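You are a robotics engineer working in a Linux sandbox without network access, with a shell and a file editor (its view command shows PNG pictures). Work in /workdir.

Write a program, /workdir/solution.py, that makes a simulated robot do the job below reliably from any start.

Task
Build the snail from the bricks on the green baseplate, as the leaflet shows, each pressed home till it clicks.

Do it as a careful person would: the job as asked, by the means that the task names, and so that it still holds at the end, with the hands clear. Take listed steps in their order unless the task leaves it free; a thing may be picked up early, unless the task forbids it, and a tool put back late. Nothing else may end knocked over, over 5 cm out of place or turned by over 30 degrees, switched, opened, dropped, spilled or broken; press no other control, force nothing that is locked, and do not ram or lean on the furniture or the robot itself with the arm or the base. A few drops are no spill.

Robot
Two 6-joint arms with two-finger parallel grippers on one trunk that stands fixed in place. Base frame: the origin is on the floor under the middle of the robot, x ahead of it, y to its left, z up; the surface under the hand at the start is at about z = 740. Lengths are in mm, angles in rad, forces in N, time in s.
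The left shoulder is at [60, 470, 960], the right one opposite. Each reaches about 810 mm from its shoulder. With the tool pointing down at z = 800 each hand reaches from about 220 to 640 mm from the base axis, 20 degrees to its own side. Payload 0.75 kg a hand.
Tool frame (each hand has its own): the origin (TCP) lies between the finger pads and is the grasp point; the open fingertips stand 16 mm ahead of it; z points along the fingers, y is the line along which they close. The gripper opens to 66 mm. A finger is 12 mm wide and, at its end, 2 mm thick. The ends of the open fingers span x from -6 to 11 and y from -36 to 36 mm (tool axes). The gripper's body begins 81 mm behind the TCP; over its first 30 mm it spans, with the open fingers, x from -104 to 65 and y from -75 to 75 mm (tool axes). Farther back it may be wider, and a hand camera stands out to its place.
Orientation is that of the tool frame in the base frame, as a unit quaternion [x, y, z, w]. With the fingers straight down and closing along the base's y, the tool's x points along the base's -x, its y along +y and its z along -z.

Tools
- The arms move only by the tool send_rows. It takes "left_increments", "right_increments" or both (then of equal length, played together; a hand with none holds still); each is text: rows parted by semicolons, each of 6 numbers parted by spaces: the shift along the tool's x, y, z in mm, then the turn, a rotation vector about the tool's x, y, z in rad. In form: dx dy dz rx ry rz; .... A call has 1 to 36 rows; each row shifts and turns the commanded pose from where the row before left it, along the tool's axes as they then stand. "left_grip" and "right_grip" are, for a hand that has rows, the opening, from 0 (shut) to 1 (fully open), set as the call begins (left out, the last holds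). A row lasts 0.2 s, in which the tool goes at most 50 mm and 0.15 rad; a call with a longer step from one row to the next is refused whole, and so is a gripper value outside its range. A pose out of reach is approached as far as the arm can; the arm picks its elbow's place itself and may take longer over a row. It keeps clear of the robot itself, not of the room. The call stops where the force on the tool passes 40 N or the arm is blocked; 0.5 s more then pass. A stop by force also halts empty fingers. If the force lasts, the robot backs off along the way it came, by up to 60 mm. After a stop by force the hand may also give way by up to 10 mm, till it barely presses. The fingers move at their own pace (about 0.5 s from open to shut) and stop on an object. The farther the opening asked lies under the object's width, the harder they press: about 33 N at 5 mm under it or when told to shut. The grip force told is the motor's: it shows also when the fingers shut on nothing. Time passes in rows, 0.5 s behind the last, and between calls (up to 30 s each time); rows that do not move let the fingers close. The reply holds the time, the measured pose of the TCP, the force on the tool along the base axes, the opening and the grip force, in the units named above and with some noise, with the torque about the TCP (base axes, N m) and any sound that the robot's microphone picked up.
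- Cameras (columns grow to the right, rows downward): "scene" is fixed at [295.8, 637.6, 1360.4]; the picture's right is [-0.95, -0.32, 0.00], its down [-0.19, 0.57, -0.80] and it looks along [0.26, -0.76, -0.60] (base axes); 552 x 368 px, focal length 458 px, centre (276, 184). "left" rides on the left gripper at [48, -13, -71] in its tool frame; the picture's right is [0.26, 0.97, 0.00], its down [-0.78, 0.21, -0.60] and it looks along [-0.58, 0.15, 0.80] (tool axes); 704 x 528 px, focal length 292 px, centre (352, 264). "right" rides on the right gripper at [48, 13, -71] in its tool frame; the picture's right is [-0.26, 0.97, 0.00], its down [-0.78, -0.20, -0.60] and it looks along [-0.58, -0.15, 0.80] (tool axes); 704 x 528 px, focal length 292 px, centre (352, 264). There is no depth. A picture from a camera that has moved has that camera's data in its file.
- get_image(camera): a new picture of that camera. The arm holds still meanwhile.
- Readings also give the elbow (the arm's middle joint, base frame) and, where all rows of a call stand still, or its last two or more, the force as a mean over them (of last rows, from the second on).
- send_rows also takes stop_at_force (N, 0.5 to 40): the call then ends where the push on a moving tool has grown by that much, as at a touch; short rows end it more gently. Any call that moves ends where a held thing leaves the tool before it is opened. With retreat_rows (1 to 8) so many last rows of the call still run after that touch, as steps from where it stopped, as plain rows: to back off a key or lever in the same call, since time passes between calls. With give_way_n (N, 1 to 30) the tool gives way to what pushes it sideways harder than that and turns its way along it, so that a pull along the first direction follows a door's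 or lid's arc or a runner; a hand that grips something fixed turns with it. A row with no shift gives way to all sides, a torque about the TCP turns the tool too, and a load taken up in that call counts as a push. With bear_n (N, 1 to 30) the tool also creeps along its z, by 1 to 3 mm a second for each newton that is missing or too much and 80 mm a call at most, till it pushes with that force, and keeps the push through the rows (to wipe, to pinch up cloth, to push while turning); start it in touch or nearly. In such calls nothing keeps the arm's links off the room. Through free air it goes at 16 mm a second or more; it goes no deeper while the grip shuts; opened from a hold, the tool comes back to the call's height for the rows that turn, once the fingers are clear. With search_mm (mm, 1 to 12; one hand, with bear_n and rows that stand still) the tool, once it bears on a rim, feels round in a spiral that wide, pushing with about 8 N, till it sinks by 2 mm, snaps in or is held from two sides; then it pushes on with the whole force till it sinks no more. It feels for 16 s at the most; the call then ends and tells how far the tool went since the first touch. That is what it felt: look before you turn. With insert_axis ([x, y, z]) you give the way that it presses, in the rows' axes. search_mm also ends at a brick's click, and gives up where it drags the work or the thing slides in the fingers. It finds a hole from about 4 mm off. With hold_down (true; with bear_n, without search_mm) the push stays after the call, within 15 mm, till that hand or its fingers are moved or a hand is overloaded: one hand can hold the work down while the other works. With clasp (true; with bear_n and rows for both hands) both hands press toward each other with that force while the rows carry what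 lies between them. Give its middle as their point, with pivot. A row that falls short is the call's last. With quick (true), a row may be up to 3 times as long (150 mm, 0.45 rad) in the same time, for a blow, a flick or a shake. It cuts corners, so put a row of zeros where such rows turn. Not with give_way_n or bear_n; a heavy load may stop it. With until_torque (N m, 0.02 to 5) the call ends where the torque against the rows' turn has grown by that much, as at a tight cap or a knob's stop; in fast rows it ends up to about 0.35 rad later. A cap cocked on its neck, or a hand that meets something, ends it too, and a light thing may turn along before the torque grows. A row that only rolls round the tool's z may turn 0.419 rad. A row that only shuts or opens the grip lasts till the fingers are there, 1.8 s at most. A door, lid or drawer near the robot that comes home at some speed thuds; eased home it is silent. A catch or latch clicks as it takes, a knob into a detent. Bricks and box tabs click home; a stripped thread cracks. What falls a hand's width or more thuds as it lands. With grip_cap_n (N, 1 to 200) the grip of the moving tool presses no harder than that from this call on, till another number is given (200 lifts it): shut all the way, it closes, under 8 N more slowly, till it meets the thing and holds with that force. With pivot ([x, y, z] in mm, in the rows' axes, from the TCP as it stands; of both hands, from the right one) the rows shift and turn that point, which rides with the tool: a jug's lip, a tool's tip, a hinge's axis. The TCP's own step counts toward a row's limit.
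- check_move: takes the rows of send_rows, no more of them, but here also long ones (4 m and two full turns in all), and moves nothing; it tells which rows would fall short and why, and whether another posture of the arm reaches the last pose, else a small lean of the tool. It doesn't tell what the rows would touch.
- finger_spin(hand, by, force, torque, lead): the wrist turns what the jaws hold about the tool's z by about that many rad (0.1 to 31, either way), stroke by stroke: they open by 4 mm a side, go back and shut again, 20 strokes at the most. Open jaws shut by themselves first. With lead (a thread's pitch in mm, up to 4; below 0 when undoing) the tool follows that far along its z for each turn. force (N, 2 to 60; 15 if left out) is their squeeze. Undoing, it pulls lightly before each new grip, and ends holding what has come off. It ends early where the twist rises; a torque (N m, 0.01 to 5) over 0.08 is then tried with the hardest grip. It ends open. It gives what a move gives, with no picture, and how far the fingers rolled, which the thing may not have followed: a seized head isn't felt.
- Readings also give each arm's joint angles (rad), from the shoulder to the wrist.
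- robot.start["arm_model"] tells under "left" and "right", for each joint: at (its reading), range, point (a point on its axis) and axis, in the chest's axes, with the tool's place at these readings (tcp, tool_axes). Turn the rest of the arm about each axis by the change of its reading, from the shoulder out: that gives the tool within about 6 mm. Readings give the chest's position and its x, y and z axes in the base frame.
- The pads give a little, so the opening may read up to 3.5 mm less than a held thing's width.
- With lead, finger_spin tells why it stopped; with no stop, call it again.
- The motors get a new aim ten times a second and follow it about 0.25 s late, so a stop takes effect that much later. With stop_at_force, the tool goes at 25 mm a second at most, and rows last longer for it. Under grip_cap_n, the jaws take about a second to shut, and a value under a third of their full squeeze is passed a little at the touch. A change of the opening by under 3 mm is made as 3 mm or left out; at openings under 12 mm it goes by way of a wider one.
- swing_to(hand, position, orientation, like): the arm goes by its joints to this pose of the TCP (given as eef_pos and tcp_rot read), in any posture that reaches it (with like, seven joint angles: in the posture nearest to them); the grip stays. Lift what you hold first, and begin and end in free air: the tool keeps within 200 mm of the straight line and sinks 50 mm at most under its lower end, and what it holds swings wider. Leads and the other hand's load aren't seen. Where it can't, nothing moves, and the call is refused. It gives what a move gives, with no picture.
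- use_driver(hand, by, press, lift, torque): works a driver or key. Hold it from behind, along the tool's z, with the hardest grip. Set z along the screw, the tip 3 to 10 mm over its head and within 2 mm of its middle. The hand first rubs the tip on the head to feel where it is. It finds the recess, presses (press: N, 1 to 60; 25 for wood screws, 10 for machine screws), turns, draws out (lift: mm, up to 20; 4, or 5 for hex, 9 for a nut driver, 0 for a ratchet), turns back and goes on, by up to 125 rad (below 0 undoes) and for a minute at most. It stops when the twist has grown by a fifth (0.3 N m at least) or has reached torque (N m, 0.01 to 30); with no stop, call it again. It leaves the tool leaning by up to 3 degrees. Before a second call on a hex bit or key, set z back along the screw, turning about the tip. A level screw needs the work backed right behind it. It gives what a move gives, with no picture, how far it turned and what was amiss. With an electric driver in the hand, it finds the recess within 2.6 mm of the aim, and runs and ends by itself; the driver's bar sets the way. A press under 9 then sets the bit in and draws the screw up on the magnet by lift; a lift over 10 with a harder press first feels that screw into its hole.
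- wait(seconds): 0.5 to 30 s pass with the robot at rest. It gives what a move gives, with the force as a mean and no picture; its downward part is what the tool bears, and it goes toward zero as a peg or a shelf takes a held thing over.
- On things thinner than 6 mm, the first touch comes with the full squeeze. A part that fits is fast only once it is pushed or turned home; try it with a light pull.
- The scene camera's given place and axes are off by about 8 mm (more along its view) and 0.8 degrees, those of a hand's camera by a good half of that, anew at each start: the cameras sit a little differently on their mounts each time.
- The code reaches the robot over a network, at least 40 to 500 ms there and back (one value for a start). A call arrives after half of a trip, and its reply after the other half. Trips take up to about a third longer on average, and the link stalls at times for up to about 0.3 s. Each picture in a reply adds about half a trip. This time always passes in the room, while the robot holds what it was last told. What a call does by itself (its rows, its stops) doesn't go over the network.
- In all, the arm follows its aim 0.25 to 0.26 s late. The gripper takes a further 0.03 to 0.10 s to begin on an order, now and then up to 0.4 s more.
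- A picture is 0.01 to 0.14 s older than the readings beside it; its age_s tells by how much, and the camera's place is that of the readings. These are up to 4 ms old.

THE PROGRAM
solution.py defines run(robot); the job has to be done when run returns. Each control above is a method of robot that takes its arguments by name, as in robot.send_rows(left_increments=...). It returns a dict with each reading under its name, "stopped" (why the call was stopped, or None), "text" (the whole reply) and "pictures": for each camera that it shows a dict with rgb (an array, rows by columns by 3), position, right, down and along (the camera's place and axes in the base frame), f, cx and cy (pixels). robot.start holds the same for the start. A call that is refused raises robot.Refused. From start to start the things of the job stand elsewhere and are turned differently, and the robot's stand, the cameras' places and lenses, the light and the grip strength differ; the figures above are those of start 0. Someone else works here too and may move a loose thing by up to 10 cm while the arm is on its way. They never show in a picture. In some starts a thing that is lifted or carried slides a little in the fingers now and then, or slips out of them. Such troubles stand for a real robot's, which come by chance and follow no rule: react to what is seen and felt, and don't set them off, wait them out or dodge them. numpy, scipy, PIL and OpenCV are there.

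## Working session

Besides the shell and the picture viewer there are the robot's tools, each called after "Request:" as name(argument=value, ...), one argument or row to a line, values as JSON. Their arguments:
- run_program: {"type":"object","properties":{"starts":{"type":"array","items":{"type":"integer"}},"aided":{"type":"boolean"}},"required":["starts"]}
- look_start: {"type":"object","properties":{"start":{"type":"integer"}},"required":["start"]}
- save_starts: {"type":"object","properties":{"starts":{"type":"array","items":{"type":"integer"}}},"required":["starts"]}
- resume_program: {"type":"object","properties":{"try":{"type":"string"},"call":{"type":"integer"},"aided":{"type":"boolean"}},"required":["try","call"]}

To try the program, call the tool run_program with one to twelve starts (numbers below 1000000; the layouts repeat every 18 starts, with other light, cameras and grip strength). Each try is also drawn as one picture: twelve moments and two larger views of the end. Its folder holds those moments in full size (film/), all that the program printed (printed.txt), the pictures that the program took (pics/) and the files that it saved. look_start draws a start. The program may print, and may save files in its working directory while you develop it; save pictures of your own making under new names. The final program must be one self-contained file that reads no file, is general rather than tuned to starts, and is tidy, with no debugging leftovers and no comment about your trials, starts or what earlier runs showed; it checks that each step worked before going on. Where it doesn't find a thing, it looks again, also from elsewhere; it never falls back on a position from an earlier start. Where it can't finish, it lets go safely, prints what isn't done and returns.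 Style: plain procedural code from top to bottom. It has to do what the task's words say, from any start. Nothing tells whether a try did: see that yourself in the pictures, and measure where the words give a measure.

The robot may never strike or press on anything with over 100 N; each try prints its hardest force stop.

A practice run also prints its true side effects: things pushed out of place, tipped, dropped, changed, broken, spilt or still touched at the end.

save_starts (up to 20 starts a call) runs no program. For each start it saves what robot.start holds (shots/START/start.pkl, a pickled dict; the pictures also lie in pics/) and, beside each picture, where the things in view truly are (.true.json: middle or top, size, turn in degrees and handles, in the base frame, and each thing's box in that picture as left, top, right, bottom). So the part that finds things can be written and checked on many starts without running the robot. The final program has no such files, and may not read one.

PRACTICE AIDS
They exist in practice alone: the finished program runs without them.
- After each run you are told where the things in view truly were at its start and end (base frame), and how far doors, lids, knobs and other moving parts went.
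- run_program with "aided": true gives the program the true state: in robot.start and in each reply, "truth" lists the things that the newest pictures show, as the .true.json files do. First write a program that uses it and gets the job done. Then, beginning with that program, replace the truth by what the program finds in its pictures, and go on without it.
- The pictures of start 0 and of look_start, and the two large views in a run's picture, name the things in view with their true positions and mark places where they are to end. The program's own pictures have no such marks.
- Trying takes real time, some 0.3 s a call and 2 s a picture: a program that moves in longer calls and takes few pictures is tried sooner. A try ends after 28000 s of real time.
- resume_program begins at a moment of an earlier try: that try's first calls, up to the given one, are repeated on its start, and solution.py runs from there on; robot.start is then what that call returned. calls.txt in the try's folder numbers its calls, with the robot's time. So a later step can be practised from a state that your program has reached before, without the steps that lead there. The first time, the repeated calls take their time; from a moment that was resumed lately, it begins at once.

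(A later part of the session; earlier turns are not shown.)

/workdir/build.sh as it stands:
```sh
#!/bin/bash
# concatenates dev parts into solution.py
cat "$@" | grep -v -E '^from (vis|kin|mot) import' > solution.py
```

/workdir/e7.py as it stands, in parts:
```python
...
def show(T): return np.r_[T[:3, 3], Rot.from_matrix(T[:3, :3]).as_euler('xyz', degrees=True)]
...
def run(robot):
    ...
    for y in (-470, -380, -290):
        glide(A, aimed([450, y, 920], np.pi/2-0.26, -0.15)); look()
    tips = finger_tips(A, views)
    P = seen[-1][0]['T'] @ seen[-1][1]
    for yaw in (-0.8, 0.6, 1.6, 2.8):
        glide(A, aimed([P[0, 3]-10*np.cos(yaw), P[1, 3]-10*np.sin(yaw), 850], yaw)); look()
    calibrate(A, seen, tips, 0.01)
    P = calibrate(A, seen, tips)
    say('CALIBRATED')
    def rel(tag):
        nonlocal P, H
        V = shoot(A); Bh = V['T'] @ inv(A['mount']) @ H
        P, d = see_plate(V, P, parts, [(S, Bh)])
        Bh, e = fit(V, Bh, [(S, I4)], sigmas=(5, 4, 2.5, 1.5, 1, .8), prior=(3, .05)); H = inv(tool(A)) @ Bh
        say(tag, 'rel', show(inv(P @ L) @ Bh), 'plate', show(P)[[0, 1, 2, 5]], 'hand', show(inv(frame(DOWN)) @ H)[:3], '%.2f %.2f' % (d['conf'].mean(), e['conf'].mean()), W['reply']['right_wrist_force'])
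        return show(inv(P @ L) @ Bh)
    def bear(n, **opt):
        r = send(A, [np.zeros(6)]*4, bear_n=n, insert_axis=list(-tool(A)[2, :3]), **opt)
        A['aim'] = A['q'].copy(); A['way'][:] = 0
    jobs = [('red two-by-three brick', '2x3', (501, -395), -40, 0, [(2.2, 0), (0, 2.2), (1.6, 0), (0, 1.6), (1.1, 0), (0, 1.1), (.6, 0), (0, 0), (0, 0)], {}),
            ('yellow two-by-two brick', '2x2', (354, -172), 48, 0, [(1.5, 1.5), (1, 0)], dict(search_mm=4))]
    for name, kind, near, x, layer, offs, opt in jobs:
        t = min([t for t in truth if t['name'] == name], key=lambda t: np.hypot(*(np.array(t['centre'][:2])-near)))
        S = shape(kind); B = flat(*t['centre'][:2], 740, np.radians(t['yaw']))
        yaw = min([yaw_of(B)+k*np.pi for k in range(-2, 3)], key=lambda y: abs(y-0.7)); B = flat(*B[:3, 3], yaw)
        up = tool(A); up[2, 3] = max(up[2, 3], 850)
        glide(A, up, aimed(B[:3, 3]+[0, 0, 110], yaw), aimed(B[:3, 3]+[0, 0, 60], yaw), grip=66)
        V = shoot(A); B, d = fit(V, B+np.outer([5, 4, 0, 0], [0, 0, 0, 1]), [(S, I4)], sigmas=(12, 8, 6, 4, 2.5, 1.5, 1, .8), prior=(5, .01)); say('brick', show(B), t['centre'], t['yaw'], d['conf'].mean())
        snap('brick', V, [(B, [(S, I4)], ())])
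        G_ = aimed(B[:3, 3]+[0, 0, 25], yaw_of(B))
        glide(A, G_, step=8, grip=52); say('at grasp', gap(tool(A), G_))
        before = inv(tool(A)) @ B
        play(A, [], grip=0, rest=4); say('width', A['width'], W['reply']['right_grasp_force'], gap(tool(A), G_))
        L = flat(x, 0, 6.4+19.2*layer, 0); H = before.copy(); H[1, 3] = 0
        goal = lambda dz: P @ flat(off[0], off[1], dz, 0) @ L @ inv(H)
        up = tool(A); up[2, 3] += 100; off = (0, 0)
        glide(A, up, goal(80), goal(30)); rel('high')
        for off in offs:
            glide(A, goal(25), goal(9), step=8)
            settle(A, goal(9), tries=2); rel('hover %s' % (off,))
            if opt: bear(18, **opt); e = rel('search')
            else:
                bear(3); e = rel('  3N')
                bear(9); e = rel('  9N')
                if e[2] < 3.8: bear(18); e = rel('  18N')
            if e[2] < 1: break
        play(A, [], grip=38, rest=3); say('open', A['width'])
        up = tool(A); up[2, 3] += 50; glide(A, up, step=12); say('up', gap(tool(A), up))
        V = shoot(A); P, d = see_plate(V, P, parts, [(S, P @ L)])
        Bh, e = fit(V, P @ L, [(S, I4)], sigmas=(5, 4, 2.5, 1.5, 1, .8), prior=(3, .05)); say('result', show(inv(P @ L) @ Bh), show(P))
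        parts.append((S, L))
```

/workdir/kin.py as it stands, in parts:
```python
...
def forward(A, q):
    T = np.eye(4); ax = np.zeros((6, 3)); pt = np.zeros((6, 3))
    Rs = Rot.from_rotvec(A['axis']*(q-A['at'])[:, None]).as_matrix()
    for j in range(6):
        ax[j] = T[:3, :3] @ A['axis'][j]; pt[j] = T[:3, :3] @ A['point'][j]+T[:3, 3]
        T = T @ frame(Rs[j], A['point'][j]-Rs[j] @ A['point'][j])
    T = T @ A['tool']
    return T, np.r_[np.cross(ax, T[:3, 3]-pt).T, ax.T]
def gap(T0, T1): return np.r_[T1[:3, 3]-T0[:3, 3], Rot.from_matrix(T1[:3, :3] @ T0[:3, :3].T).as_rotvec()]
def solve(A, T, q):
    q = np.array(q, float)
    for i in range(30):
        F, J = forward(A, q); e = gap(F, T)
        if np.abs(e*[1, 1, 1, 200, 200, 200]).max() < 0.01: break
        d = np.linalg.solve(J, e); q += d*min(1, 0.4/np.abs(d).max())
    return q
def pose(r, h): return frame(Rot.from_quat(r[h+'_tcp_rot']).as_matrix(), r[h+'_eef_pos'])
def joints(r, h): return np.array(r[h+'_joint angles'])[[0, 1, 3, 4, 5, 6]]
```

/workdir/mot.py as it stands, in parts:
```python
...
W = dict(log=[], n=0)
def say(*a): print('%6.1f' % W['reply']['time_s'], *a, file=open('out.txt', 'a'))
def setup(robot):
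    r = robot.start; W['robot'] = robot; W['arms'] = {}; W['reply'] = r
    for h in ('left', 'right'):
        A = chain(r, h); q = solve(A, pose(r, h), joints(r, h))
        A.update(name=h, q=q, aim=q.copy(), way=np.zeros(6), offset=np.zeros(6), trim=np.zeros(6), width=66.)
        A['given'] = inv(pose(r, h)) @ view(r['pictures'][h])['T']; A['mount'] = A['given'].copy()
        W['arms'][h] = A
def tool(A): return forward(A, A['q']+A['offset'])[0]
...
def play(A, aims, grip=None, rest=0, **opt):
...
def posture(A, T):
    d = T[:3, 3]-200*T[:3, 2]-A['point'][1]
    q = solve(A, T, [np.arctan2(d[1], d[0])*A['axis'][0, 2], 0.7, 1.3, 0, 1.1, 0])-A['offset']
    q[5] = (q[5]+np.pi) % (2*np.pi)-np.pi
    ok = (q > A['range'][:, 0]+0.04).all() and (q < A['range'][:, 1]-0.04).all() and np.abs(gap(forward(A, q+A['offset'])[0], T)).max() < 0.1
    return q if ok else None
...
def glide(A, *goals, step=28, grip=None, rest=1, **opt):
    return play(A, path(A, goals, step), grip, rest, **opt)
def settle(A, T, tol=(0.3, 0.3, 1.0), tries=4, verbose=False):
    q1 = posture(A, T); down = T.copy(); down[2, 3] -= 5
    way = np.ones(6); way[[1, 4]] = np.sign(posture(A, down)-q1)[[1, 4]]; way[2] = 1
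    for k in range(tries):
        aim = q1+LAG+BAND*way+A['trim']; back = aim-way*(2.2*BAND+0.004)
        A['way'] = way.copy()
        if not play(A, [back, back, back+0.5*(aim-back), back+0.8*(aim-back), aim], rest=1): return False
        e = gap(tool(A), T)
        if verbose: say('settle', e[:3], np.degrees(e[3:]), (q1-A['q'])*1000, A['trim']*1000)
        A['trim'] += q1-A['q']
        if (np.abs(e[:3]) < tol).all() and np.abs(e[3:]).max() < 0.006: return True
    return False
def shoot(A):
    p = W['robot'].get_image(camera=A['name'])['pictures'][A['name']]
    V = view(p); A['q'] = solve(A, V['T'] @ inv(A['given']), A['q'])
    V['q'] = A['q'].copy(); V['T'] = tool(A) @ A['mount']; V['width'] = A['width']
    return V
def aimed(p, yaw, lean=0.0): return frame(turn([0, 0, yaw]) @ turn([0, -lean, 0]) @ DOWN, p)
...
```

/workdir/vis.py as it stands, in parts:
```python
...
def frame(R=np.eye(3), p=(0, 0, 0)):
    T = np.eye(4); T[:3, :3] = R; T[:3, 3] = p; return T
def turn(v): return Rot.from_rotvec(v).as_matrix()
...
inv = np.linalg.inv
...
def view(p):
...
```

```bash
cd /workdir && cat > x3.py <<'E'
import pickle,sys,numpy as np
from kin import *
np.set_printoptions(precision=1, suppress=True, linewidth=250)
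A,log=pickle.load(open('runs/012_start1/log.pkl','rb'))
q0=log[0][0]; X=[];Y=[]
for i,(aim,q,r) in enumerate(log):
    T,J=forward(A,q); tau=-(J[:3].T@np.array(r['right_wrist_force'])/1000+J[3:].T@np.array(r['right_torque']))
    X.append(aim-q);Y.append(tau)
    if i<24 or 56<=i<80: print(i,((aim-q0)*1000)[[3,4]],(joints(r,'right')-q0)*1000,(q-q0)*1000,tau*10)
X=np.array(X);Y=np.array(Y)
for j in range(6):
    p=np.polyfit(X[:,j],Y[:,j],1); print(j,p,np.std(Y[:,j]-np.polyval(p,X[:,j])), np.percentile(X[:,j]*1000,[2,98]), np.round(np.percentile(Y[:,j],[2,98]),2).tolist())
E
python x3.py | sed 's/  */ /g'
```

```text
0 [0. 0.] [ -0.4 -11.8 8.6 -1.4 -0.7 4.9] [ -1.8 -13.3 11.7 -1.4 -2.5 3.9] [ -0.6 -5.9 -19.7 -0.6 -14.5 -0.2]
1 [0. 1.] [ -0.4 -11.8 8.6 -1.4 -0.7 4.9] [ -1.7 -12.3 9.8 -1.4 -1.7 4. ] [ -0.2 -5.9 -18.5 -0.8 -13.7 -0.5]
2 [0. 2.] [-0.4 -9.8 6.6 -2.4 -0.7 4.9] [ -1.6 -10.7 7.2 -1.4 -0.6 1.2] [ 0.9 -0.7 -15. -0.3 -12.9 -0.6]
3 [0. 3.] [-0.4 -9.8 6.6 -2.4 -0.7 4.9] [ -0.7 -10.2 6.2 -3.5 -0.4 3. ] [ 2.2 4.6 -4.1 0.1 -6. -0.3]
4 [0. 4.] [-0.4 -9.8 6.6 -2.4 -1.7 4.9] [-0.5 -9.8 5.8 -3.5 -0.5 3.2] [-0.1 -2.3 -7.4 -0.6 -5.9 -0.3]
5 [0. 5.] [-0.4 -6.8 -1.4 2.6 6.3 2.9] [-0.4 -7.2 -1. 2.7 6.4 3.7] [ 4.2 -7.5 -23. 1.9 -14.3 0.2]
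6 [0. 6.] [-0.4 -6.8 -1.4 2.6 6.3 2.9] [-0.4 -6.7 -1.9 2.7 6.8 3.7] [ 1.2 -2.2 -8.9 1. -6.1 0.1]
7 [0. 7.] [-0.4 -6.8 -1.4 2.6 6.3 2.9] [-0.4 -6.5 -1.8 2.7 6.6 3.7] [ 1.4 -0.9 -10. 0.8 -7.4 0. ]
8 [0. 8.] [-0.4 -6.8 -1.4 2.6 6.3 2.9] [-0.4 -6.4 -1.7 2.7 6.4 3.7] [ 1.5 1.6 -6.6 0.9 -5.8 0.1]
9 [0. 9.] [-0.4 -4.8 -3.4 2.6 8.3 2.9] [-0.3 -4.7 -4.1 2.4 9.1 3.9] [-2.1 0.6 -8.1 -0.2 -6.6 0.2]
10 [ 0. 10.] [-0.4 -4.8 -1.4 2.6 6.3 2.9] [-0.2 -4.7 -3.4 2.4 8.4 4.1] [-5.1 6.7 7.6 -1.3 3.1 0.7]
11 [ 0. 11.] [-0.4 -4.8 -1.4 2.6 6.3 2.9] [-0.1 -5.2 -1.8 2.4 7.3 4.1] [ 2.8 11.1 12.3 1.3 4.7 -0.1]
12 [ 0. 12.] [-0.4 -4.8 -1.4 2.6 12.3 0.9] [-0.8 -4.5 -2.4 3.8 13.3 0.1] [ 3.2 -4.4 -15.1 0.8 -9.3 -0.1]
13 [ 0. 13.] [-0.4 -4.8 -1.4 2.6 13.3 0.9] [-0.6 -4.5 -2.3 3.8 13.3 0.3] [ 4.6 1. -7.8 1.4 -5.7 0. ]
14 [ 0. 14.] [-0.4 -4.8 -1.4 2.6 13.3 0.9] [-0.6 -4.4 -2.2 3.8 13.1 -1.1] [ 0. 9.8 7.8 -0.6 2.2 -0.3]
15 [ 0. 15.] [-0.4 -4.8 -1.4 2.6 13.3 0.9] [ 0.3 -5. -0.3 1.6 11.5 0.6] [-2.5 0.9 2.9 -1.7 2.5 -0.2]
16 [ 0. 16.] [ 1.6 -2.8 -1.4 2.6 13.3 0.9] [-0.1 -3.1 -2.8 3.5 14.4 -0.5] [-1.2 0.4 1.6 -1.1 1.7 -0.5]
17 [ 0. 17.] [ 1.6 -2.8 -0.4 2.6 13.3 0.9] [-0. -3.6 -1.2 3.5 13.2 -0.4] [ 5. 3.1 3.2 0.9 1.4 -0.6]
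18 [ 0. 18.] [ 1.6 -2.8 -0.4 2.6 13.3 0.9] [ 0.8 -2.7 -2.5 1.1 15.4 1.3] [ 4.7 -3. -1.1 1.1 0.7 -0.3]
19 [ 0. 19.] [ 1.6 -2.8 1.6 2.6 13.3 0.9] [ 0.2 -3.7 1.5 3.2 12.6 -0.1] [-1.5 5.1 9.8 -0.9 5.5 -0.3]
20 [ 0. 20.] [ 1.6 -2.8 1.6 2.6 13.3 0.9] [ 0.2 -4. 3.2 3.2 11.2 -0.1] [ 3.4 6.1 10.9 1. 6.2 0.2]
21 [ 0. 21.] [ 1.6 -2.8 1.6 2.6 24.3 0.9] [ 1.4 -3.1 2. 1.7 23.4 1.7] [ 3.6 -3.1 -14.6 0.9 -9.5 -0.2]
22 [ 0. 22.] [ 1.6 -2.8 1.6 2.6 26.3 0.9] [ 1.7 -2.8 1.1 1.7 24. 2. ] [-2.7 -2. -9.8 -1.2 -6.6 0.2]
23 [ 0. 23.] [ 1.6 -2.8 -0.4 2.6 26.3 0.9] [ 1.6 -2.5 0.6 1.7 24.3 1.9] [-0.8 1.6 -7.7 -0.7 -6.6 0. ]
56 [ 1. -9.] [ -0.4 4.2 -0.4 0.6 -10.7 2.9] [ -0.5 1.3 3.1 -0.6 -14.5 2.1] [ 2.1 6. 9.8 0.5 4.3 -0.3]
57 [ 2. -9.] [ -0.4 4.2 -0.4 0.6 -12.7 2.9] [ -0.4 1.1 3.7 -0.6 -15. 2.2] [ 2.4 -3.2 -6. 0.7 -4.2 0. ]
58 [ 3. -9.] [ -0.4 4.2 -0.4 0.6 -12.7 2.9] [ -0.2 1.4 3.3 -0.6 -14.8 2.3] [ 1.5 -0.1 -2.8 0.5 -2.3 -0.1]
59 [ 4. -9.] [ -0.4 4.2 -0.4 0.6 -12.7 2.9] [ -0.2 1.4 3.3 -0.6 -14.8 2.3] [-1. 10.5 11.3 -0.2 3.8 0.1]
60 [ 5. -9.] [ -0.4 4.2 1.6 0.6 -12.7 2.9] [ -0.1 1.2 3.9 -0.6 -15.3 2.5] [ 2.1 6.2 8.6 0.7 3.5 -0.3]
61 [ 6. -9.] [-0.4 4.2 -0.4 2.6 -7.7 2.9] [ 0.1 3.2 -0.3 3. -6.6 1.3] [ -6.1 -7.5 -17.5 -1.2 -10.2 0.4]
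62 [ 7. -9.] [-0.4 4.2 -0.4 2.6 -7.7 2.9] [ 0.1 3.2 -0.3 3. -6.6 1.3] [-3.8 3.6 2.1 -0.9 -0.4 0.3]
63 [ 8. -9.] [-0.4 4.2 -0.4 2.6 -7.7 2.9] [-0. 3.5 -0.8 3. -6.4 1.2] [-1.6 0.1 -0.9 -0.2 -1.2 -0.1]
64 [ 9. -9.] [-0.4 4.2 -0.4 2.6 -7.7 2.9] [-0.1 2.1 1.8 3.2 -9.6 1. ] [-5.3 -2.7 -0.4 -1.3 0.3 0.5]
65 [10. -9.] [-0.4 4.2 -0.4 2.6 -8.7 2.9] [-0.1 2.6 0.8 3.2 -9.2 1. ] [-1. -3.1 -6.8 -0. -4.4 0. ]
66 [11. -9.] [-0.4 4.2 -0.4 2.6 -8.7 2.9] [ 0.1 2.8 0.4 3.2 -9. 1.2] [-2. -4.6 -9. -0.2 -5.7 0.2]
67 [12. -9.] [-0.4 4.2 -0.4 2.6 -8.7 2.9] [ 0.2 2.9 -0.1 3.2 -8.6 1.3] [-0.8 7.1 7.6 0.2 2.5 0.1]
68 [13. -9.] [-0.4 4.2 -0.4 2.6 -8.7 2.9] [ 0.2 3.1 0. 3.2 -8.8 1.3] [ 1.4 -6.2 -9.1 1. -4.2 0.2]
69 [14. -9.] [-0.4 4.2 -0.4 10.6 -8.7 0.9] [-0. 2. 0.9 12.1 -9.6 0.4] [-4.8 1.3 -0.2 -1.1 -1.8 -0. ]
70 [15. -9.] [-0.4 4.2 -0.4 10.6 -8.7 0.9] [-0. 2. 0.9 12.1 -9.6 0.4] [ 1.5 1.9 -1.7 0.5 -2.9 0.2]
71 [16. -9.] [-0.4 4.2 -0.4 10.6 -8.7 -1.1] [ 0. 2.5 -0. 12.1 -9.2 0.4] [ 1.7 -3. -1.6 0.9 -0.3 0.1]
72 [17. -9.] [-0.4 4.2 -0.4 10.6 -8.7 -1.1] [ 0. 2.5 -0. 12.1 -9.2 0.4] [-1.8 -2.7 -4.2 -0.7 -2.8 -0.2]
73 [18. -9.] [-0.4 4.2 -0.4 10.6 -8.7 -1.1] [-0.1 2.8 -0.5 12.1 -9. 0.3] [-2.8 -1.9 -3.7 -0.6 -2.5 -0. ]
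74 [19. -9.] [-0.4 4.2 -0.4 10.6 -8.7 -1.1] [-0.1 2.8 -0.5 12.1 -9. 0.3] [ 0.2 -5.6 -10.5 0.3 -6. 0.2]
75 [20. -9.] [-0.4 4.2 -1.4 10.6 -8.7 -1.1] [ 0.1 3.5 -1.9 12.1 -8.3 0.5] [ 4. 1.7 -3.4 1.9 -3.6 0.4]
76 [19. -9.] [ 1.6 4.2 -1.4 10.6 -8.7 0.9] [ 0.2 3.6 -2.3 12.1 -7.9 0.6] [-2.4 -4.8 -8. -0.9 -4.2 -0.3]
77 [18. -9.] [ 1.6 4.2 -1.4 10.6 -8.7 0.9] [ 0.8 2.1 -0. 10.2 -11.1 1.9] [-2.8 2.1 -2.1 -1.2 -2.4 -0.1]
78 [17. -9.] [-0.4 4.2 -1.4 10.6 -8.7 0.9] [ 0.8 2.6 -0.9 10.2 -10.6 1.9] [ -4.6 -9.7 -12.1 -1.1 -5.8 0.3]
79 [16. -9.] [-0.4 4.2 -1.4 10.6 -8.7 0.9] [ 0.8 2.3 0.1 10.2 -11.3 1.9] [4.1 3.3 4.8 1.7 1.7 0.2]
0 [27.5 0. ] 0.280515445230768 [-4.7 2.2] [-0.54, 0.54]
1 [19. -0.] 0.5773303593363398 [-32.3 10.4] [-1.32, 1.0]
2 [34.9 -0.3] 1.0177214598657844 [-7.2 12.3] [-2.07, 1.81]
3 [-2.6 0. ] 0.10154918836289051 [-3.8 6.9] [-0.19, 0.2]
4 [19.4 -0. ] 0.6254526360689537 [-10.6 6. ] [-1.31, 1.0]
5 [-0.2 -0. ] 0.024183039495534395 [-5.9 2.8] [-0.05, 0.05]
```

```bash
cd /workdir && cat > e6.py <<'E'
import pickle
def run(robot):
    np.set_printoptions(precision=1, suppress=True, linewidth=250)
    setup(robot); A = W['arms']['right']; log = []
    T = aimed([470, -150, 830], np.pi/2)
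    glide(A, T); q1 = posture(A, T)
    az = np.arctan2(320, 410); rad = np.array([np.cos(az), np.sin(az), 0]); tan = np.array([-np.sin(az), np.cos(az), 0]); B = np.array([rad, tan, [0, 0, 1]])
    E = np.eye(6)/1000
    def shift(d, rest=0):
        a = A['aim']+d
        play(A, [a-10*E[1], a], rest=rest); r = dict(W['reply']); r.pop('truth', None); log.append((A['aim'].copy(), A['q'].copy(), r))
        return B @ (np.array(W['reply']['right_eef_pos'])-T[:3, 3])
    for name, d, n in (('still', 0*E[4], 8), ('pitch+', E[4], 20), ('pitch-', -E[4], 24), ('roll+', E[3], 16), ('roll-', -E[3], 20), ('elbow+', E[2], 16), ('elbow-', -E[2], 24), ('w+', E[0]/2, 16), ('w-', -E[0]/2, 24)):
        P = np.array([shift(d) for k in range(n)])
        say(name); say(P[:, 0]); say(P[:, 1]); say(P[:, 2])
    pickle.dump((A, log), open('log.pkl', 'wb'))
E
./build.sh vis.py kin.py mot.py e6.py
```

```text
(no output)
```

Request:
run_program(
  starts=[1],
  aided=true,
)

```text
start 1: the program ran to its end; ended at 255 s after 169 calls; force stops 0; side effects: none; picture: runs/013_start1/film.png
truly, at the start (base frame, mm): green base plate middle [467.0, -149.0, 745.0], turned 89.0 degrees; yellow two-by-two sloped brick middle [342.0, -320.0, 752.0], turned -16.0 degrees; yellow two-by-four brick middle [430.0, 50.0, 752.0], turned -180.0 degrees; yellow two-by-four brick middle [610.0, -422.0, 752.0], turned 105.0 degrees; red two-by-three brick middle [513.0, 121.0, 752.0], turned -82.0 degrees; red two-by-three brick middle [501.0, -395.0, 752.0], turned 80.0 degrees; yellow two-by-two brick middle [354.0, -172.0, 752.0], turned -29.0 degrees; red two-by-two brick middle [372.0, 129.0, 752.0], turned -12.0 degrees; white two-by-two brick middle [481.0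, -472.0, 752.0], turned -92.0 degrees; blue two-by-two brick middle [371.0, -91.0, 752.0], turned -164.0 degrees; yellow two-by-three brick middle [575.0, -312.0, 752.0], turned 86.0 degrees; red two-by-two sloped brick middle [501.0, 6.0, 752.0], turned 18.0 degrees; blue two-by-two brick middle [388.0, 197.0, 752.0], turned 80.0 degrees; blue two-by-two sloped brick middle [565.0, -191.0, 752.0], turned 34.0 degrees; blue two-by-two building plate middle [347.0, -388.0, 745.0], turned -43.0 degrees; yellow two-by-two building plate middle [564.0, -22.0, 745.0], turned -89.0 degrees
truly, at the end (base frame, mm): green base plate middle [467.0, -149.0, 745.0], turned 89.0 degrees; yellow two-by-four brick middle [430.0, 50.0, 752.0], turned -180.0 degrees; yellow two-by-four brick middle [610.0, -422.0, 752.0], turned 105.0 degrees; red two-by-three brick middle [513.0, 121.0, 752.0], turned -82.0 degrees; red two-by-three brick middle [501.0, -395.0, 752.0], turned 80.0 degrees; yellow two-by-two brick middle [354.0, -172.0, 752.0], turned -29.0 degrees; red two-by-two brick middle [372.0, 129.0, 752.0], turned -12.0 degrees; white two-by-two brick middle [481.0, -472.0, 752.0], turned -92.0 degrees; blue two-by-two brick middle [371.0, -91.0, 752.0], turned -164.0 degrees; yellow two-by-three brick middle [575.0, -312.0, 752.0], turned 86.0 degrees; red two-by-two sloped brick middle [501.0, 6.0, 752.0], turned 18.0 degrees; blue two-by-two brick middle [388.0, 197.0, 752.0], turned 80.0 degrees; blue two-by-two sloped brick middle [565.0, -191.0, 752.0], turned 34.0 degrees; yellow two-by-two building plate middle [564.0, -22.0, 745.0], turned -89.0 degrees; black round brick middle [355.0, -20.0, 752.0], turned -96.0 degrees; black round brick middle [440.0, -13.0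, 752.0], turned 171.0 degrees
```

```bash
cd /workdir && cat $(ls -d runs/* | tail -1)/out.txt | cut -c7-700 | sed 's/  */ /g'
```

```text
 still
 [1.5 3. 3. 3.2 3. 3.5 3.2 3.5]
 [0.6 0.9 0.9 1. 1.1 0.9 0.9 0.9]
 [0.8 2.1 2.1 2.4 2.2 2.5 2.2 2.2]
 pitch+
 [ 3.5 3.5 3. 2.4 0.9 1.4 1.4 1.2 0.4 0. -1.2 -1.4 -1.3 -1.4 -1. -0.8 -0.8 -0.9 -1.5 -2.4]
 [1.2 1.4 1.6 1.5 1.5 1.7 2.3 2.1 1.7 2.1 2.1 2.1 2. 1.8 1.7 1.9 1.9 2.3 1.6 2.3]
 [ 1.9 1.7 0.8 -0.2 -1.3 -0.7 -0.7 -1.2 -1.3 -2.2 -2.5 -2.4 -2.5 -2.4 -2.1 -2.1 -1.6 -1.6 -2.6 -3.7]
 pitch-
 [-2.4 -2.5 -1.3 -1.4 -1.1 -1. -1.5 -0.8 -0.1 0.6 0.5 1.4 1.1 1.4 1.4 1. 1.7 2.6 2.5 2.7 2.4 2.5 3.1 3.3]
 [2.3 2.3 2.3 2.2 2.1 2.2 2. 2. 1.2 1.6 2.1 1.8 1.9 2. 2.1 2. 2. 2. 2.7 2.6 2.3 2.4 2.4 2.3]
 [-3.7 -3.8 -2.4 -2.6 -2.9 -3.1 -3.2 -3.2 -2.8 -2.7 -2.8 -3. -3.3 -3.8 -3.7 -3.8 -3.1 -3.7 -3.7 -4.2 -4.2 -3.6 -3.6 -3.7]
 roll+
 [3.3 3.2 3.5 2.9 2.2 2.6 2.9 3.2 3. 2.3 2.2 1.8 1.3 2. 1.6 1. ]
 [2.3 2.3 2.4 2.9 3.1 3.2 3.3 3.3 3.7 3.7 3.6 3.7 3.8 4.7 4.8 5. ]
 [-3.8 -4.1 -4.2 -5. -4.9 -4.2 -4. -4.1 -5.2 -4.8 -4.9 -5.8 -5.8 -6. -6.4 -6.6]
 roll-
 [1.1 1. 1.3 1.3 1.3 1.4 1.8 1.5 1.5 1.3 1. 0.9 0.6 0.4 0.4 0.8 0.8 1.1 1.1 1.2]
 [5.1 5.2 5.2 5.3 5.3 4. 4.1 4. 3.9 3.3 3.4 3.3 3.3 2.6 2.6 2.7 2.3 1.6 1.6 1.6]
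 [-6.5 -6.3 -6.2 -6.1 -6.2 -6. -6. -6. -6. -6.1 -6.4 -7. -7.2 -7.3 -6.8 -7.1 -6.9 -6.9 -7. -7.3]
 elbow+
 [ 1.4 0.9 0.4 0.2 -0.6 -0.9 -1.3 -1.6 -1.3 -1.1 -1.4 -1.4 -1.5 -1.9 -2.7 -3.4]
 [1.7 1.7 1.8 1.7 1.7 1.7 1.7 1.7 1.7 1.7 1.8 1.8 1.7 1.9 2. 1.9]
 [ -7.2 -7.4 -7.7 -7.8 -8. -8.3 -8.3 -8.2 -8.1 -7.9 -8.3 -8.5 -8.7 -9. -9.7 -10.3]
 elbow-
 [-3.3 -3.2 -2.3 -2. -2. -2.8 -2.3 -2.1 -1.9 -1.5 -0.8 -0.5 -0. 0.4 0.6 1.2 1.4 1.7 1.8 1.9 2.3 3.7 3.5 3.4]
 [1.9 2. 1.9 2. 2.1 2.2 2.1 2.2 2.3 2.4 2.3 2.1 2.4 2.3 2.3 2.2 2.1 2.1 2.1 2.2 2.5 2. 2.1 2.1]
 [-10. -10. -9.1 -9. -9.4 -9.4 -9.2 -9. -8.8 -8.8 -8. -7.8 -7.5 -7.3 -7.1 -6.7 -6.2 -6.1 -5.9 -5.9 -5.6 -5.2 -4.2 -3.7]
 w+
 [4.7 4.7 6. 5.6 5.3 4.8 5.5 5.4 4.2 3.6 4.1 4.3 4.7 4.2 4.8 4.3]
 [2.1 2.1 2.2 2.2 2.3 3.4 3.3 3.7 3.8 4.7 4.7 4.7 4.9 6.1 6.1 6.3]
 [-3.6 -2.9 -2.3 -2.8 -3. -2.9 -2.6 -3. -5.1 -5.4 -4.3 -4.3 -4.3 -4. -4.1 -3.7]
 w-
 [4.4 4.6 4.5 5.2 5.6 5.8 6. 6.3 5.7 5.2 5.8 6.4 6.8 7.1 8. 7.6 7.5 7.6 7.3 7.2 7.2 7.6 7.9 7.8]
 [6.3 6.3 6.1 6.2 6.2 6.1 6. 5.6 5. 4.9 4.8 4.3 4.2 3.7 3. 2.7 2.9 2.7 2.2 2.5 2.5 1.9 1.8 1.2]
 [-3.6 -3.6 -3.6 -2.8 -2.8 -2.5 -2.4 -2.9 -2.7 -2.7 -2.4 -2.5 -2.3 -1.8 -1.2 -1.3 -1.3 -1.3 -1.4 -1.4 -1.9 -0.9 -1. -1.3]
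```

```bash
cd /workdir && python - <<'E'
s=open('mot.py').read()
a=s.index('def settle'); b=s.index('def shoot')
s=s[:a]+'''def shift(A, d, n=1, **opt):
    C = forward(A, A['aim'])[0]; aims = []
    for s in np.arange(1, n+1)/n:
        aims.append(solve(A, frame(turn(s*d[3:]) @ C[:3, :3], C[:3, 3]+s*d[:3]), A['aim']))
    return play(A, aims, **opt)
def nudge(A, T, tol=(0.3, 1.5, 0.008), tries=25, verbose=False):
    hist = []
    for k in range(tries):
        e = gap(tool(A), T); hist.append('%.1f,%.1f,%.1f' % tuple(e[:3]))
        if np.hypot(*e[:2]) < tol[0] and abs(e[2]) < tol[1] and np.abs(e[3:]).max() < tol[2]: break
        if not shift(A, e*[.7, .7, .7, .5, .5, .7]): break
    if verbose: say('nudge', len(hist), ' '.join(hist))
'''+s[b:]
open('mot.py','w').write(s)
s=open('e7.py').read()
a=s.index("        for off in offs:"); b=s.index("        play(A, [], grip=38")
s=s[:a]+'''        for off in offs:
            glide(A, goal(16), goal(7), step=6); rel('hover0')
            nudge(A, goal(7), verbose=True); rel('hover %s' % (off,))
            depth = 0; z0 = tool(A)[2, 3]
            for k in range(8):
                shift(A, np.array([0, 0, -4., 0, 0, 0]), 2, rest=2); depth += 4
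                r = W['reply']; log.append((A['aim'].copy(), A['q'].copy(), r['right_wrist_force'], r['right_torque']))
                e = show(inv(P @ L) @ tool(A) @ H)
                say('    depth', depth, e, r['right_wrist_force'])
                if k == 1: rel('  touch')
                if r['right_wrist_force'][2] > 19 or e[2] < 0.3: break
            e = rel('  pressed')
            if e[2] < 1: break
            shift(A, np.array([0, 0, depth+10., 0, 0, 0]), 8)
        else: depth = 0
        shift(A, np.array([0, 0, depth, 0, 0, 0]), 8); rel('unloaded')
        pickle.dump((A, log), open('log.pkl', 'wb'))
'''+s[b:]
s=s.replace("[(2.2, 0), (0, 2.2), (1.6, 0), (0, 1.6), (1.1, 0), (0, 1.1), (.6, 0), (0, 0), (0, 0)]","[(1.2, 0), (0, .9), (0.6, 0), (0, 0), (0, 0), (0, 0)]")
s=s.replace("[(1.5, 1.5), (1, 0)]","[(0, 1), (.5, 0), (0, 0), (0, 0)]").replace("say('CALIBRATED')","say('CALIBRATED'); log = []")
s=s.replace("        before = inv","        nudge(A, G_, tol=(.8, 1.5, .02), verbose=True)\n        before = inv")
open('e8.py','w').write(s)
E
./build.sh vis.py kin.py mot.py e8.py; python -c "import solution"
```

```text
(no output)
```

Request:
run_program(
  starts=[1],
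  aided=true,
)

```text
start 1: the program crashed; ended at 307 s after 191 calls; force stops 3, the hardest at 46 N; side effects: snail is still touched; picture: runs/014_start1/film.png
truly, at the start (base frame, mm): green base plate middle [467.0, -149.0, 745.0], turned 89.0 degrees; yellow two-by-two sloped brick middle [342.0, -320.0, 752.0], turned -16.0 degrees; yellow two-by-four brick middle [430.0, 50.0, 752.0], turned -180.0 degrees; yellow two-by-four brick middle [610.0, -422.0, 752.0], turned 105.0 degrees; red two-by-three brick middle [513.0, 121.0, 752.0], turned -82.0 degrees; red two-by-three brick middle [501.0, -395.0, 752.0], turned 80.0 degrees; yellow two-by-two brick middle [354.0, -172.0, 752.0], turned -29.0 degrees; red two-by-two brick middle [372.0, 129.0, 752.0], turned -12.0 degrees; white two-by-two brick middle [481.0, -472.0, 752.0], turned -92.0 degrees; blue two-by-two brick middle [371.0, -91.0, 752.0], turned -164.0 degrees; yellow two-by-three brick middle [575.0, -312.0, 752.0], turned 86.0 degrees; red two-by-two sloped brick middle [501.0, 6.0, 752.0], turned 18.0 degrees; blue two-by-two brick middle [388.0, 197.0, 752.0], turned 80.0 degrees; blue two-by-two sloped brick middle [565.0, -191.0, 752.0], turned 34.0 degrees; blue two-by-two building plate middle [347.0, -388.0, 745.0], turned -43.0 degrees; yellow two-by-two building plate middle [564.0, -22.0, 745.0], turned -89.0 degrees
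truly, at the end (base frame, mm): green base plate middle [471.0, -149.0, 745.0], turned 89.0 degrees; yellow two-by-two sloped brick middle [342.0, -320.0, 752.0], turned -16.0 degrees; yellow two-by-four brick middle [430.0, 50.0, 752.0], turned -180.0 degrees; yellow two-by-four brick middle [610.0, -422.0, 752.0], turned 105.0 degrees; red two-by-three brick middle [513.0, 121.0, 752.0], turned -82.0 degrees; red two-by-three brick middle [478.0, -176.0, 762.0], turned 87.0 degrees; yellow two-by-two brick middle [354.0, -172.0, 752.0], turned -29.0 degrees; red two-by-two brick middle [372.0, 129.0, 752.0], turned -12.0 degrees; white two-by-two brick middle [481.0, -472.0, 752.0], turned -92.0 degrees; blue two-by-two brick middle [371.0, -91.0, 752.0], turned -164.0 degrees; yellow two-by-three brick middle [575.0, -312.0, 752.0], turned 86.0 degrees; red two-by-two sloped brick middle [501.0, 6.0, 752.0], turned 18.0 degrees; blue two-by-two brick middle [388.0, 197.0, 752.0], turned 80.0 degrees; blue two-by-two sloped brick middle [565.0, -191.0, 752.0], turned 34.0 degrees; blue two-by-two building plate middle [347.0, -388.0, 745.0], turned -43.0 degrees; yellow two-by-two building plate middle [564.0, -22.0, 745.0], turned -89.0 degrees
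Traceback (most recent call last):
  File "solution.py", line 384, in run
    glide(A, up, goal(80), goal(30)); rel('high')
    ~~~~~^^^^^^^^^^^^^^^^^^^^^^^^^^^
  File "solution.py", line 277, in glide
    return play(A, path(A, goals, step), grip, rest, **opt)
                   ~~~~^^^^^^^^^^^^^^^^
  File "solution.py", line 266, in path
    p0, p1 = forward(A, q0)[0][:3, 3], forward(A, q1)[0][:3, 3]
                                       ~~~~~~~^^^^^^^
  File "solution.py", line 208, in forward
    Rs = Rot.from_rotvec(A['axis']*(q-A['at'])[:, None]).as_matrix()
                                    ~^~~~~~~~
TypeError: unsupported operand type(s) for -: 'NoneType' and 'float'
```

```bash
cd /workdir && sed -n '/CALIBRATED/,$p' $(ls -d runs/* | tail -1)/out.txt | cut -c1-300 | sed 's/  */ /g'
```

```text
 35.8 CALIBRATED
 42.3 brick [ 507.86 -391.68 743.2 -0.07 -0.1 79.82] [501.0, -395.0, 752.0] 80.0 0.9642319118412972
 45.5 at grasp [-0.86 -3.15 -0.74 -0.01 0. 0. ]
 62.0 nudge 14 -0.9,-3.2,-0.7 -1.5,-3.5,-0.6 -2.1,-2.2,-0.6 -0.8,0.3,0.5 -0.2,0.9,1.1 0.3,1.0,1.3 0.9,1.2,1.5 1.9,0.8,1.7 1.1,0.5,0.4 0.8,-0.3,0.4 0.7,-0.4,0.4 -1.3,-0.8,0.2 -1.0,-0.1,0.7 -0.5,-0.3,0.9
 64.1 width 30.8 22.5 [ 0.24 -0.25 1.01 -0. -0. -0. ]
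 68.3 high rel [ 0.71 2.03 30.65 -0.08 -0.12 -0.19] plate [ 472.53 -144.92 742.67 89.52] hand [ -1.99 0.55 -24.01] 0.94 0.90 [0.7, 0.2, 2.6]
 71.6 hover0 rel [ 1.92 0.9 7.69 -0. 0.17 0.27] plate [ 472.47 -144.88 742.74 89.51] hand [ -2.14 0.64 -23.8 ] 0.95 0.88 [0.8, 0.3, 1.8]
 85.5 nudge 11 0.9,-0.8,-0.7 -0.2,1.7,0.6 -0.1,1.8,0.8 -0.0,1.6,1.4 0.3,1.2,1.6 0.8,0.6,1.6 1.2,-0.1,1.5 1.1,-0.6,1.5 0.7,-0.3,1.4 0.3,-0.3,1.4 -0.1,0.2,1.3
 85.5 hover (1.2, 0) rel [ 2.57 0.35 5.9 -0.49 0.02 -0.17] plate [ 472.52 -144.81 742.51 89.54] hand [ -2.03 0.44 -23.94] 0.95 0.89 [-2.9, -0.6, -1.1]
 88.3 depth 4 [ 1.04 -0.79 6.09 -0.41 0. -0.26] [-3.6, -2.9, 1.0]
 90.2 depth 8 [ 2.15 -2.25 5.63 -0.8 -0.25 -0.26] [-3.5, -2.3, 1.5]
 90.2 touch rel [ 3.72 -1.66 5.68 -0.6 -0.15 -0.25] plate [ 472.55 -144.84 742.42 89.49] hand [ -2.18 0.58 -23.77] 0.95 0.88 [-3.5, -2.3, 1.5]
 93.0 depth 12 [ 2.35 -2.84 4.86 -0.59 -0.22 -0.33] [-1.9, -1.2, 6.6]
 94.8 depth 16 [ 3.62 -4.31 4.7 -0.98 -0.63 -0.41] [-2.9, -2.4, 11.8]
 96.7 depth 20 [ 4.3 -5.84 4.63 -1.3 -0.81 -0.41] [-4.8, -3.3, 13.0]
 98.5 depth 24 [ 4.94 -6.36 4.24 -1.38 -0.89 -0.41] [-7.9, -4.2, 18.3]
 100.5 depth 28 [ 6.51 -8.69 4.1 -1.93 -1.32 -0.4 ] [-5.3, -4.0, 20.0]
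 100.5 pressed rel [ 4.23 -2.19 4.25 -0.15 -0.21 -0.45] plate [ 478.14 -141.18 742.41 89.57] hand [ -2.31 1.04 -23.41] 0.95 0.88 [-5.3, -4.0, 20.0]
 106.4 hover0 rel [ 2.91 -0.8 13.74 -1.27 2.24 -1. ] plate [ 473.67 -142.15 736.62 91.14] hand [ -2.22 0.98 -23.25] 0.70 0.88 [-0.9, -1.3, 1.3]
 139.1 nudge 25 -1.2,-3.6,-6.8 -1.1,-2.9,-5.1 -1.4,-2.6,-5.0 -1.4,-2.6,-5.0 -1.6,-2.4,-4.9 -1.7,-2.4,-4.9 -1.6,-2.2,-4.4 -1.6,-2.2,-4.3 -1.6,-2.1,-4.3 -1.7,-2.0,-4.2 -1.7,-1.9,-3.9 -1.7,-1.4,-1.1 -1.7,-1.2,-0.7 -1.3,-0.3,-0.4 -1.2,-0.1,-0.3 -1.2,0.0,-0.2 -0.5,1.2,0.0 -0.2,1.5,0.0 -0.2,1.6,0.0 -0.2,1
 139.1 hover (0, 0.9) rel [ 0.22 0.43 12.8 -0.57 1.96 -0.42] plate [ 472.58 -141.93 735.77 91.12] hand [ -1.57 0.76 -17.75] 0.63 0.89 [1.7, -2.8, 33.6]
 142.0 depth 4 [-1.5 -0.16 7.92 -0.46 1.81 -0.42] [0.2, -1.9, 30.5]
 142.0 pressed rel [ 0.55 0.45 12.01 -0.65 1.84 -0.37] plate [ 472.54 -142.54 736.48 91.18] hand [ -1.54 0.64 -13.06] 0.64 0.88 [0.2, -1.9, 30.5]
 147.7 hover0 rel [ 3.37 -0.13 11.16 -1. 1.45 -0.11] plate [ 473.96 -142.73 737.63 91.02] hand [ -1.64 0.53 -12.91] 0.67 0.88 [-0.1, -1.0, 14.9]
 164.2 >> ['stopped in row 1 (right hand): the force on the tool passed its limit at 42 N (the readings are from after the stop); the commanded pose is now the measured one']
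 164.2 nudge 12 0.1,-2.9,-4.3 -0.7,-1.0,-4.0 -1.6,-1.4,-4.2 -1.7,-1.4,-4.3 -1.8,-1.4,-4.3 -1.8,-1.3,-4.3 -1.9,-1.3,-4.3 -2.0,-1.3,-4.4 -2.1,-1.3,-4.4 -2.2,-1.4,-4.2 -2.3,-1.4,-4.3 -2.4,-1.4,-4.3
 164.2 hover (0.6, 0) rel [ 5.14 -0.67 10.66 -0.42 0.96 -0.09] plate [ 474.95 -143.4 738.12 91.02] hand [ -1.77 0.56 -12.85] 0.73 0.88 [1.3, 0.5, 2.7]
 167.0 depth 4 [ 4.19 -2.59 11.08 -0.58 0.71 -0.1 ] [1.1, 0.6, 2.4]
 168.9 depth 8 [ 4.69 -3.55 11.19 -0.82 0.63 -0.11] [-1.2, -0.6, 3.6]
 168.9 touch rel [ 7.4 -5.37 5.19 -0.46 -1.72 1.76] plate [ 473.85 -145.27 742.73 89.21] hand [ -1.84 0.55 -12.81] 0.93 0.90 [-1.2, -0.6, 3.6]
 171.8 depth 12 [ 6.17 -6.65 5.2 -0.47 -1.87 1.74] [-2.5, -3.0, 12.1]
 173.6 depth 16 [ 6.81 -8.03 5.13 -0.87 -1.96 1.72] [-4.9, -3.7, 14.3]
 175.6 depth 20 [ 7.87 -9.51 4.97 -1.27 -2.21 1.7 ] [-7.4, -6.4, 18.9]
 177.5 depth 24 [ 9.02 -10.86 5.21 -1.59 -2.39 1.62] [-6.9, -5.8, 20.1]
 177.5 pressed rel [ 7.52 -5.44 5.46 -1.45 -2.03 1.84] plate [ 478.55 -142.07 742.58 89.1 ] hand [ -1.73 0.56 -12.93] 0.94 0.91 [-6.9, -5.8, 20.1]
 183.3 hover0 rel [ 2.42 5.9 13.11 -8.68 0.44 -0.33] plate [ 478.06 -142.87 736.95 89.28] hand [ -1.83 0.59 -12.84] 0.50 0.90 [-0.5, -0.2, 2.5]
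 197.6 >> ['stopped in row 1 (right hand): the force on the tool passed its limit at 46 N (the readings are from after the stop); the commanded pose is now the measured one']
 197.6 nudge 10 6.9,-2.6,-7.1 2.6,-2.3,-4.7 -0.2,-2.2,-5.3 -1.3,-2.3,-5.5 -1.7,-2.4,-5.7 -2.3,-2.7,-5.8 -2.5,-2.7,-5.7 -2.6,-2.6,-5.8 -2.8,-2.5,-5.9 -3.0,-2.5,-5.8
 197.6 hover (0, 0) rel [ 8.42 -5.12 6.8 7.89 -0.99 0.02] plate [ 477.58 -146.32 742.74 89.2 ] hand [ -1.69 0.63 -12.99] 0.95 0.88 [0.0, -0.2, 2.6]
 200.4 depth 4 [ 6.87 -6.21 6.56 7.77 -1.09 0.02] [0.2, 0.1, 3.0]
 202.2 depth 8 [ 7.53 -7.6 6.59 7.37 -1.33 -0.1 ] [-1.4, -1.1, 3.5]
 202.2 touch rel [ 8.59 -5.47 6.76 7.33 -1.23 -0.21] plate [ 478.92 -145.77 742.59 89.41] hand [ -1.73 0.64 -12.94] 0.94 0.88 [-1.4, -1.1, 3.5]
 205.2 depth 12 [ 7.3 -7.07 6.39 7.23 -1.36 -0.25] [-2.6, -2.2, 9.5]
 207.2 depth 16 [ 8.25 -8.48 6.42 6.76 -1.54 -0.29] [-5.1, -3.4, 10.9]
 209.0 depth 20 [ 9.31 -10.42 6.34 6.52 -1.79 -0.31] [-6.7, -4.2, 15.9]
 210.9 depth 24 [ 10.47 -11.81 6.07 6.13 -2.04 -0.35] [-6.6, -5.3, 18.2]
 212.8 depth 28 [ 11.11 -13.08 6.3 5.83 -2.21 -0.53] [-7.1, -5.7, 22.5]
 212.8 pressed rel [ 9.35 -13.36 5.26 5.58 -1.52 -0.15] plate [ 478.13 -142.6 743.81 89.14] hand [ -1.94 0.65 -12.79] 0.42 0.90 [-7.1, -5.7, 22.5]
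 218.9 hover0 rel [-0.13 -0.03 7.17 -0.63 -1.48 0.38] plate [ 476.15 -140.91 740.9 88.76] hand [ -1.66 0.45 -13.09] 0.70 0.88 [0.8, 0.0, 1.8]
 226.8 nudge 6 0.1,0.5,-0.2 0.1,2.7,-0.7 -0.2,0.4,-0.2 0.0,-0.4,0.2 -0.2,0.4,-0.5 -0.2,0.2,-0.3
 226.8 hover (0, 0) rel [0.93 0.13 7.43 0.51 0.15 0.19] plate [ 476.07 -140.29 740.68 88.78] hand [ -1.7 0.47 -13.02] 0.67 0.90 [-2.6, -2.3, 1.7]
 229.6 depth 4 [-0.2 -1.32 5.72 0.39 -0.05 0.1 ] [-1.8, -1.5, 5.7]
 231.6 depth 8 [ 0.26 -2.16 4.74 0.14 -0.14 0.16] [-5.0, -3.2, 8.4]
 231.6 touch rel [ 1.4 -0.96 5.44 0.55 -1.26 0.07] plate [ 476.6 -139.91 740.64 88.8 ] hand [ -1.81 0.58 -12.67] 0.68 0.89 [-5.0, -3.2, 8.4]
 234.6 depth 12 [ 0.55 -2.67 5.13 0.45 -1.32 -0.01] [-5.5, -3.9, 13.1]
 236.5 depth 16 [ 1.62 -4.24 5.08 0.05 -1.58 -0.03] [-5.8, -4.9, 17.1]
 238.3 depth 20 [ 2.72 -5.63 4.84 -0.33 -2. -0.06] [-5.4, -5.2, 19.1]
 238.3 pressed rel [ 2.66 -1.15 5.41 0.96 -1.39 0.31] plate [ 480.61 -138.05 740.48 88.67] hand [ -1.64 0.6 -12.45] 0.68 0.88 [-5.4, -5.2, 19.1]
 244.1 hover0 rel [-0.96 3.31 15.26 -5.26 -1.73 1.18] plate [ 481.5 -135.7 732.6 87.93] hand [ -1.73 0.62 -12.15] 0.48 0.90 [1.5, 0.7, 2.0]
 259.4 >> ['stopped in row 1 (right hand): the force on the tool passed its limit at 42 N (the readings are from after the stop); the commanded pose is now the measured one']
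 259.4 nudge 11 4.0,0.8,-8.6 1.4,0.6,-6.3 -1.4,-1.1,-6.1 -3.1,-2.0,-6.2 -3.3,-2.1,-6.3 -3.5,-2.2,-6.4 -3.6,-2.2,-6.5 -3.8,-2.3,-6.4 -3.9,-2.3,-6.3 -4.0,-2.3,-6.3 -4.1,-2.3,-6.4
 259.4 hover (0, 0) rel [ 6.14 -5.48 6.28 1.07 -1.01 -1.36] plate [ 478.81 -137.06 740.67 88.99] hand [ -1.79 0.72 -11.89] 0.67 0.87 [1.5, 0.7, 1.7]
 262.3 depth 4 [ 5.25 -7.62 6.21 0.82 -1.37 -1.29] [1.0, 0.8, 2.2]
 264.2 depth 8 [ 5.45 -8.16 6.13 0.58 -1.31 -1.3 ] [-0.6, -1.5, 5.4]
 264.2 touch rel [ 6.7 -6.9 6.13 1.02 -1.31 -1.34] plate [ 479.85 -136.7 740.76 89.02] hand [ -1.79 0.66 -11.91] 0.68 0.87 [-0.6, -1.5, 5.4]
 267.0 depth 12 [ 5.73 -8.45 5.86 0.81 -1.55 -1.33] [-2.6, -1.9, 8.9]
 268.8 depth 16 [ 6.27 -9.38 5.91 0.66 -1.72 -1.34] [-5.1, -4.3, 11.7]
 270.6 depth 20 [ 6.59 -10.32 6.05 0.42 -1.82 -1.35] [-5.3, -3.4, 16.1]
 272.6 depth 24 [ 7.84 -11.86 6.23 0.1 -1.99 -1.36] [-8.7, -6.2, 19.2]
 272.6 pressed rel [ 7.11 -7.26 6.01 0.59 -2.02 -1.16] plate [ 484.5 -134.29 740.82 88.66] hand [ -1.75 0.59 -11.95] 0.69 0.86 [-8.7, -6.2, 19.2]
 278.9 unloaded rel [ 0.7 3.26 12.05 -4.69 -0.21 -0.68] plate [ 484.67 -133.48 735.47 88.52] hand [ -1.78 0.73 -11.9 ] 0.49 0.86 [3.7, 1.9, -2.1]
 281.7 open 38.0
 283.9 up [-0.2 2.36 0.42 0.01 0. 0.01]
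 283.9 result [-0.06 1.2 -0.75 3.74 -3.16 1.82] [ 483.68 -135.22 734.6 12.55 4.01 87.83]
 291.3 brick [ 359.99 -168.01 742.42 -0.11 0.06 -28.51] [354.0, -172.0, 752.0] -29.0 0.9391551743105732
 294.5 at grasp [-2.12 -0.16 -2.97 -0. 0.01 -0. ]
 304.7 nudge 9 -2.1,-0.2,-3.0 -2.8,-1.3,-2.5 -1.9,-2.1,-0.6 -0.7,-0.9,1.4 0.0,0.1,1.6 0.7,1.3,2.3 1.5,2.4,2.2 1.2,1.8,1.0 -0.1,0.8,1.0
 306.8 width 30.8 23.1 [-0.24 0.65 0.91 0. -0. -0. ]
```

```bash
cd /workdir && cat > x4.py <<'E'
import pickle, numpy as np
from mot import *
np.set_printoptions(precision=2, suppress=True, linewidth=200)
for f in ('runs/007_start0','runs/007_start2','runs/005_start7'):
    st, log = pickle.load(open(f+'/log.pkl','rb'))
    if 'pictures' in st:
        log=[(h,st,st['pictures'][h]) for h in ('right','left')]+log
    for hh in ('right',):
      for h,r,p in log:
        if h!=hh: continue
        G_=inv(pose(r,h))@view(p)['T']
        print(h,r[h+'_eef_pos'],G_[:3,3],Rot.from_matrix(G_[:3,:3]).as_rotvec()*1000)
    print()
print({k:v for k,v in p.items() if k!='rgb'})
E
python x4.py
```

```text
right [349.4, -229.4, 1015.7] [ 48.77  11.97 -70.89] [-449.59 -581.83 1757.39]
right [449.5, -469.6, 918.1] [ 48.78  13.33 -70.93] [-448.29 -583.24 1757.89]
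right [448.7, -379.8, 919.0] [ 48.84  13.28 -70.73] [-449.53 -581.72 1759.59]
right [447.4, -289.1, 919.3] [ 48.89  13.46 -70.74] [-448.48 -582.09 1759.1 ]
right [448.5, -200.4, 919.0] [ 48.85  13.3  -70.87] [-447.94 -581.   1759.25]
right [449.3, -110.4, 919.5] [ 48.77  13.08 -70.98] [-448.96 -581.99 1758.32]

right [361.2, -210.6, 994.7] [ 48.9   11.99 -71.13] [-448.52 -579.53 1760.7 ]
right [449.2, -469.9, 918.1] [ 49.03  13.51 -70.93] [-448.84 -583.81 1757.56]
right [447.7, -378.9, 920.3] [ 48.86  13.21 -70.93] [-449.59 -583.61 1759.44]
right [447.7, -289.5, 919.6] [ 49.1   13.45 -71.21] [-450.02 -584.31 1758.39]
right [447.1, -201.2, 920.3] [ 48.49  13.91 -70.51] [-446.85 -583.2  1758.56]
right [448.7, -110.6, 918.8] [ 48.67  13.5  -70.95] [-449.7  -582.4  1759.02]

right [505.4, -427.7, 832.0] [ 48.47  11.04 -71.17] [-448.96 -580.29 1758.29]
right [345.5, -304.6, 825.8] [ 47.15  12.01 -70.74] [-449.55 -582.96 1757.38]
right [449.2, -245.3, 833.7] [ 47.05  11.87 -70.9 ] [-448.59 -580.92 1757.77]
right [273.1, -218.4, 826.2] [ 46.65  12.16 -70.86] [-448.92 -580.86 1758.03]
right [349.0, -125.5, 834.6] [ 46.5   13.05 -70.82] [-448.11 -581.91 1757.85]
right [420.4, -41.7, 833.5] [ 46.74  13.75 -71.1 ] [-447.71 -580.68 1757.66]
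right [389.6, -439.5, 925.9] [ 47.6   11.15 -71.05] [-449.47 -581.7  1757.47]
right [505.8, -430.2, 932.2] [ 48.62  11.33 -71.08] [-448.48 -582.28 1758.89]
right [346.3, -304.5, 926.0] [ 46.83  11.57 -71.13] [-447.67 -580.42 1756.68]
right [447.4, -245.9, 933.4] [ 46.63  11.52 -71.1 ] [-448.37 -580.08 1758.89]
right [272.4, -216.6, 926.4] [ 46.44  12.12 -70.77] [-448.3  -581.97 1758.27]
right [347.2, -126.0, 933.5] [ 46.29  12.85 -71.04] [-447.83 -579.6  1757.6 ]
right [419.4, -40.7, 933.7] [ 47.03  14.04 -70.89] [-447.44 -582.87 1758.71]

{'position': array([385.9,  95.7, 993.6]), 'right': array([ 0.81,  0.59, -0.05]), 'down': array([ 0.43, -0.52,  0.74]), 'along': array([ 0.41, -0.62, -0.67]), 'f': 292.3, 'cx': 352.0, 'cy': 264.0, 'age_s': 0.103}
```

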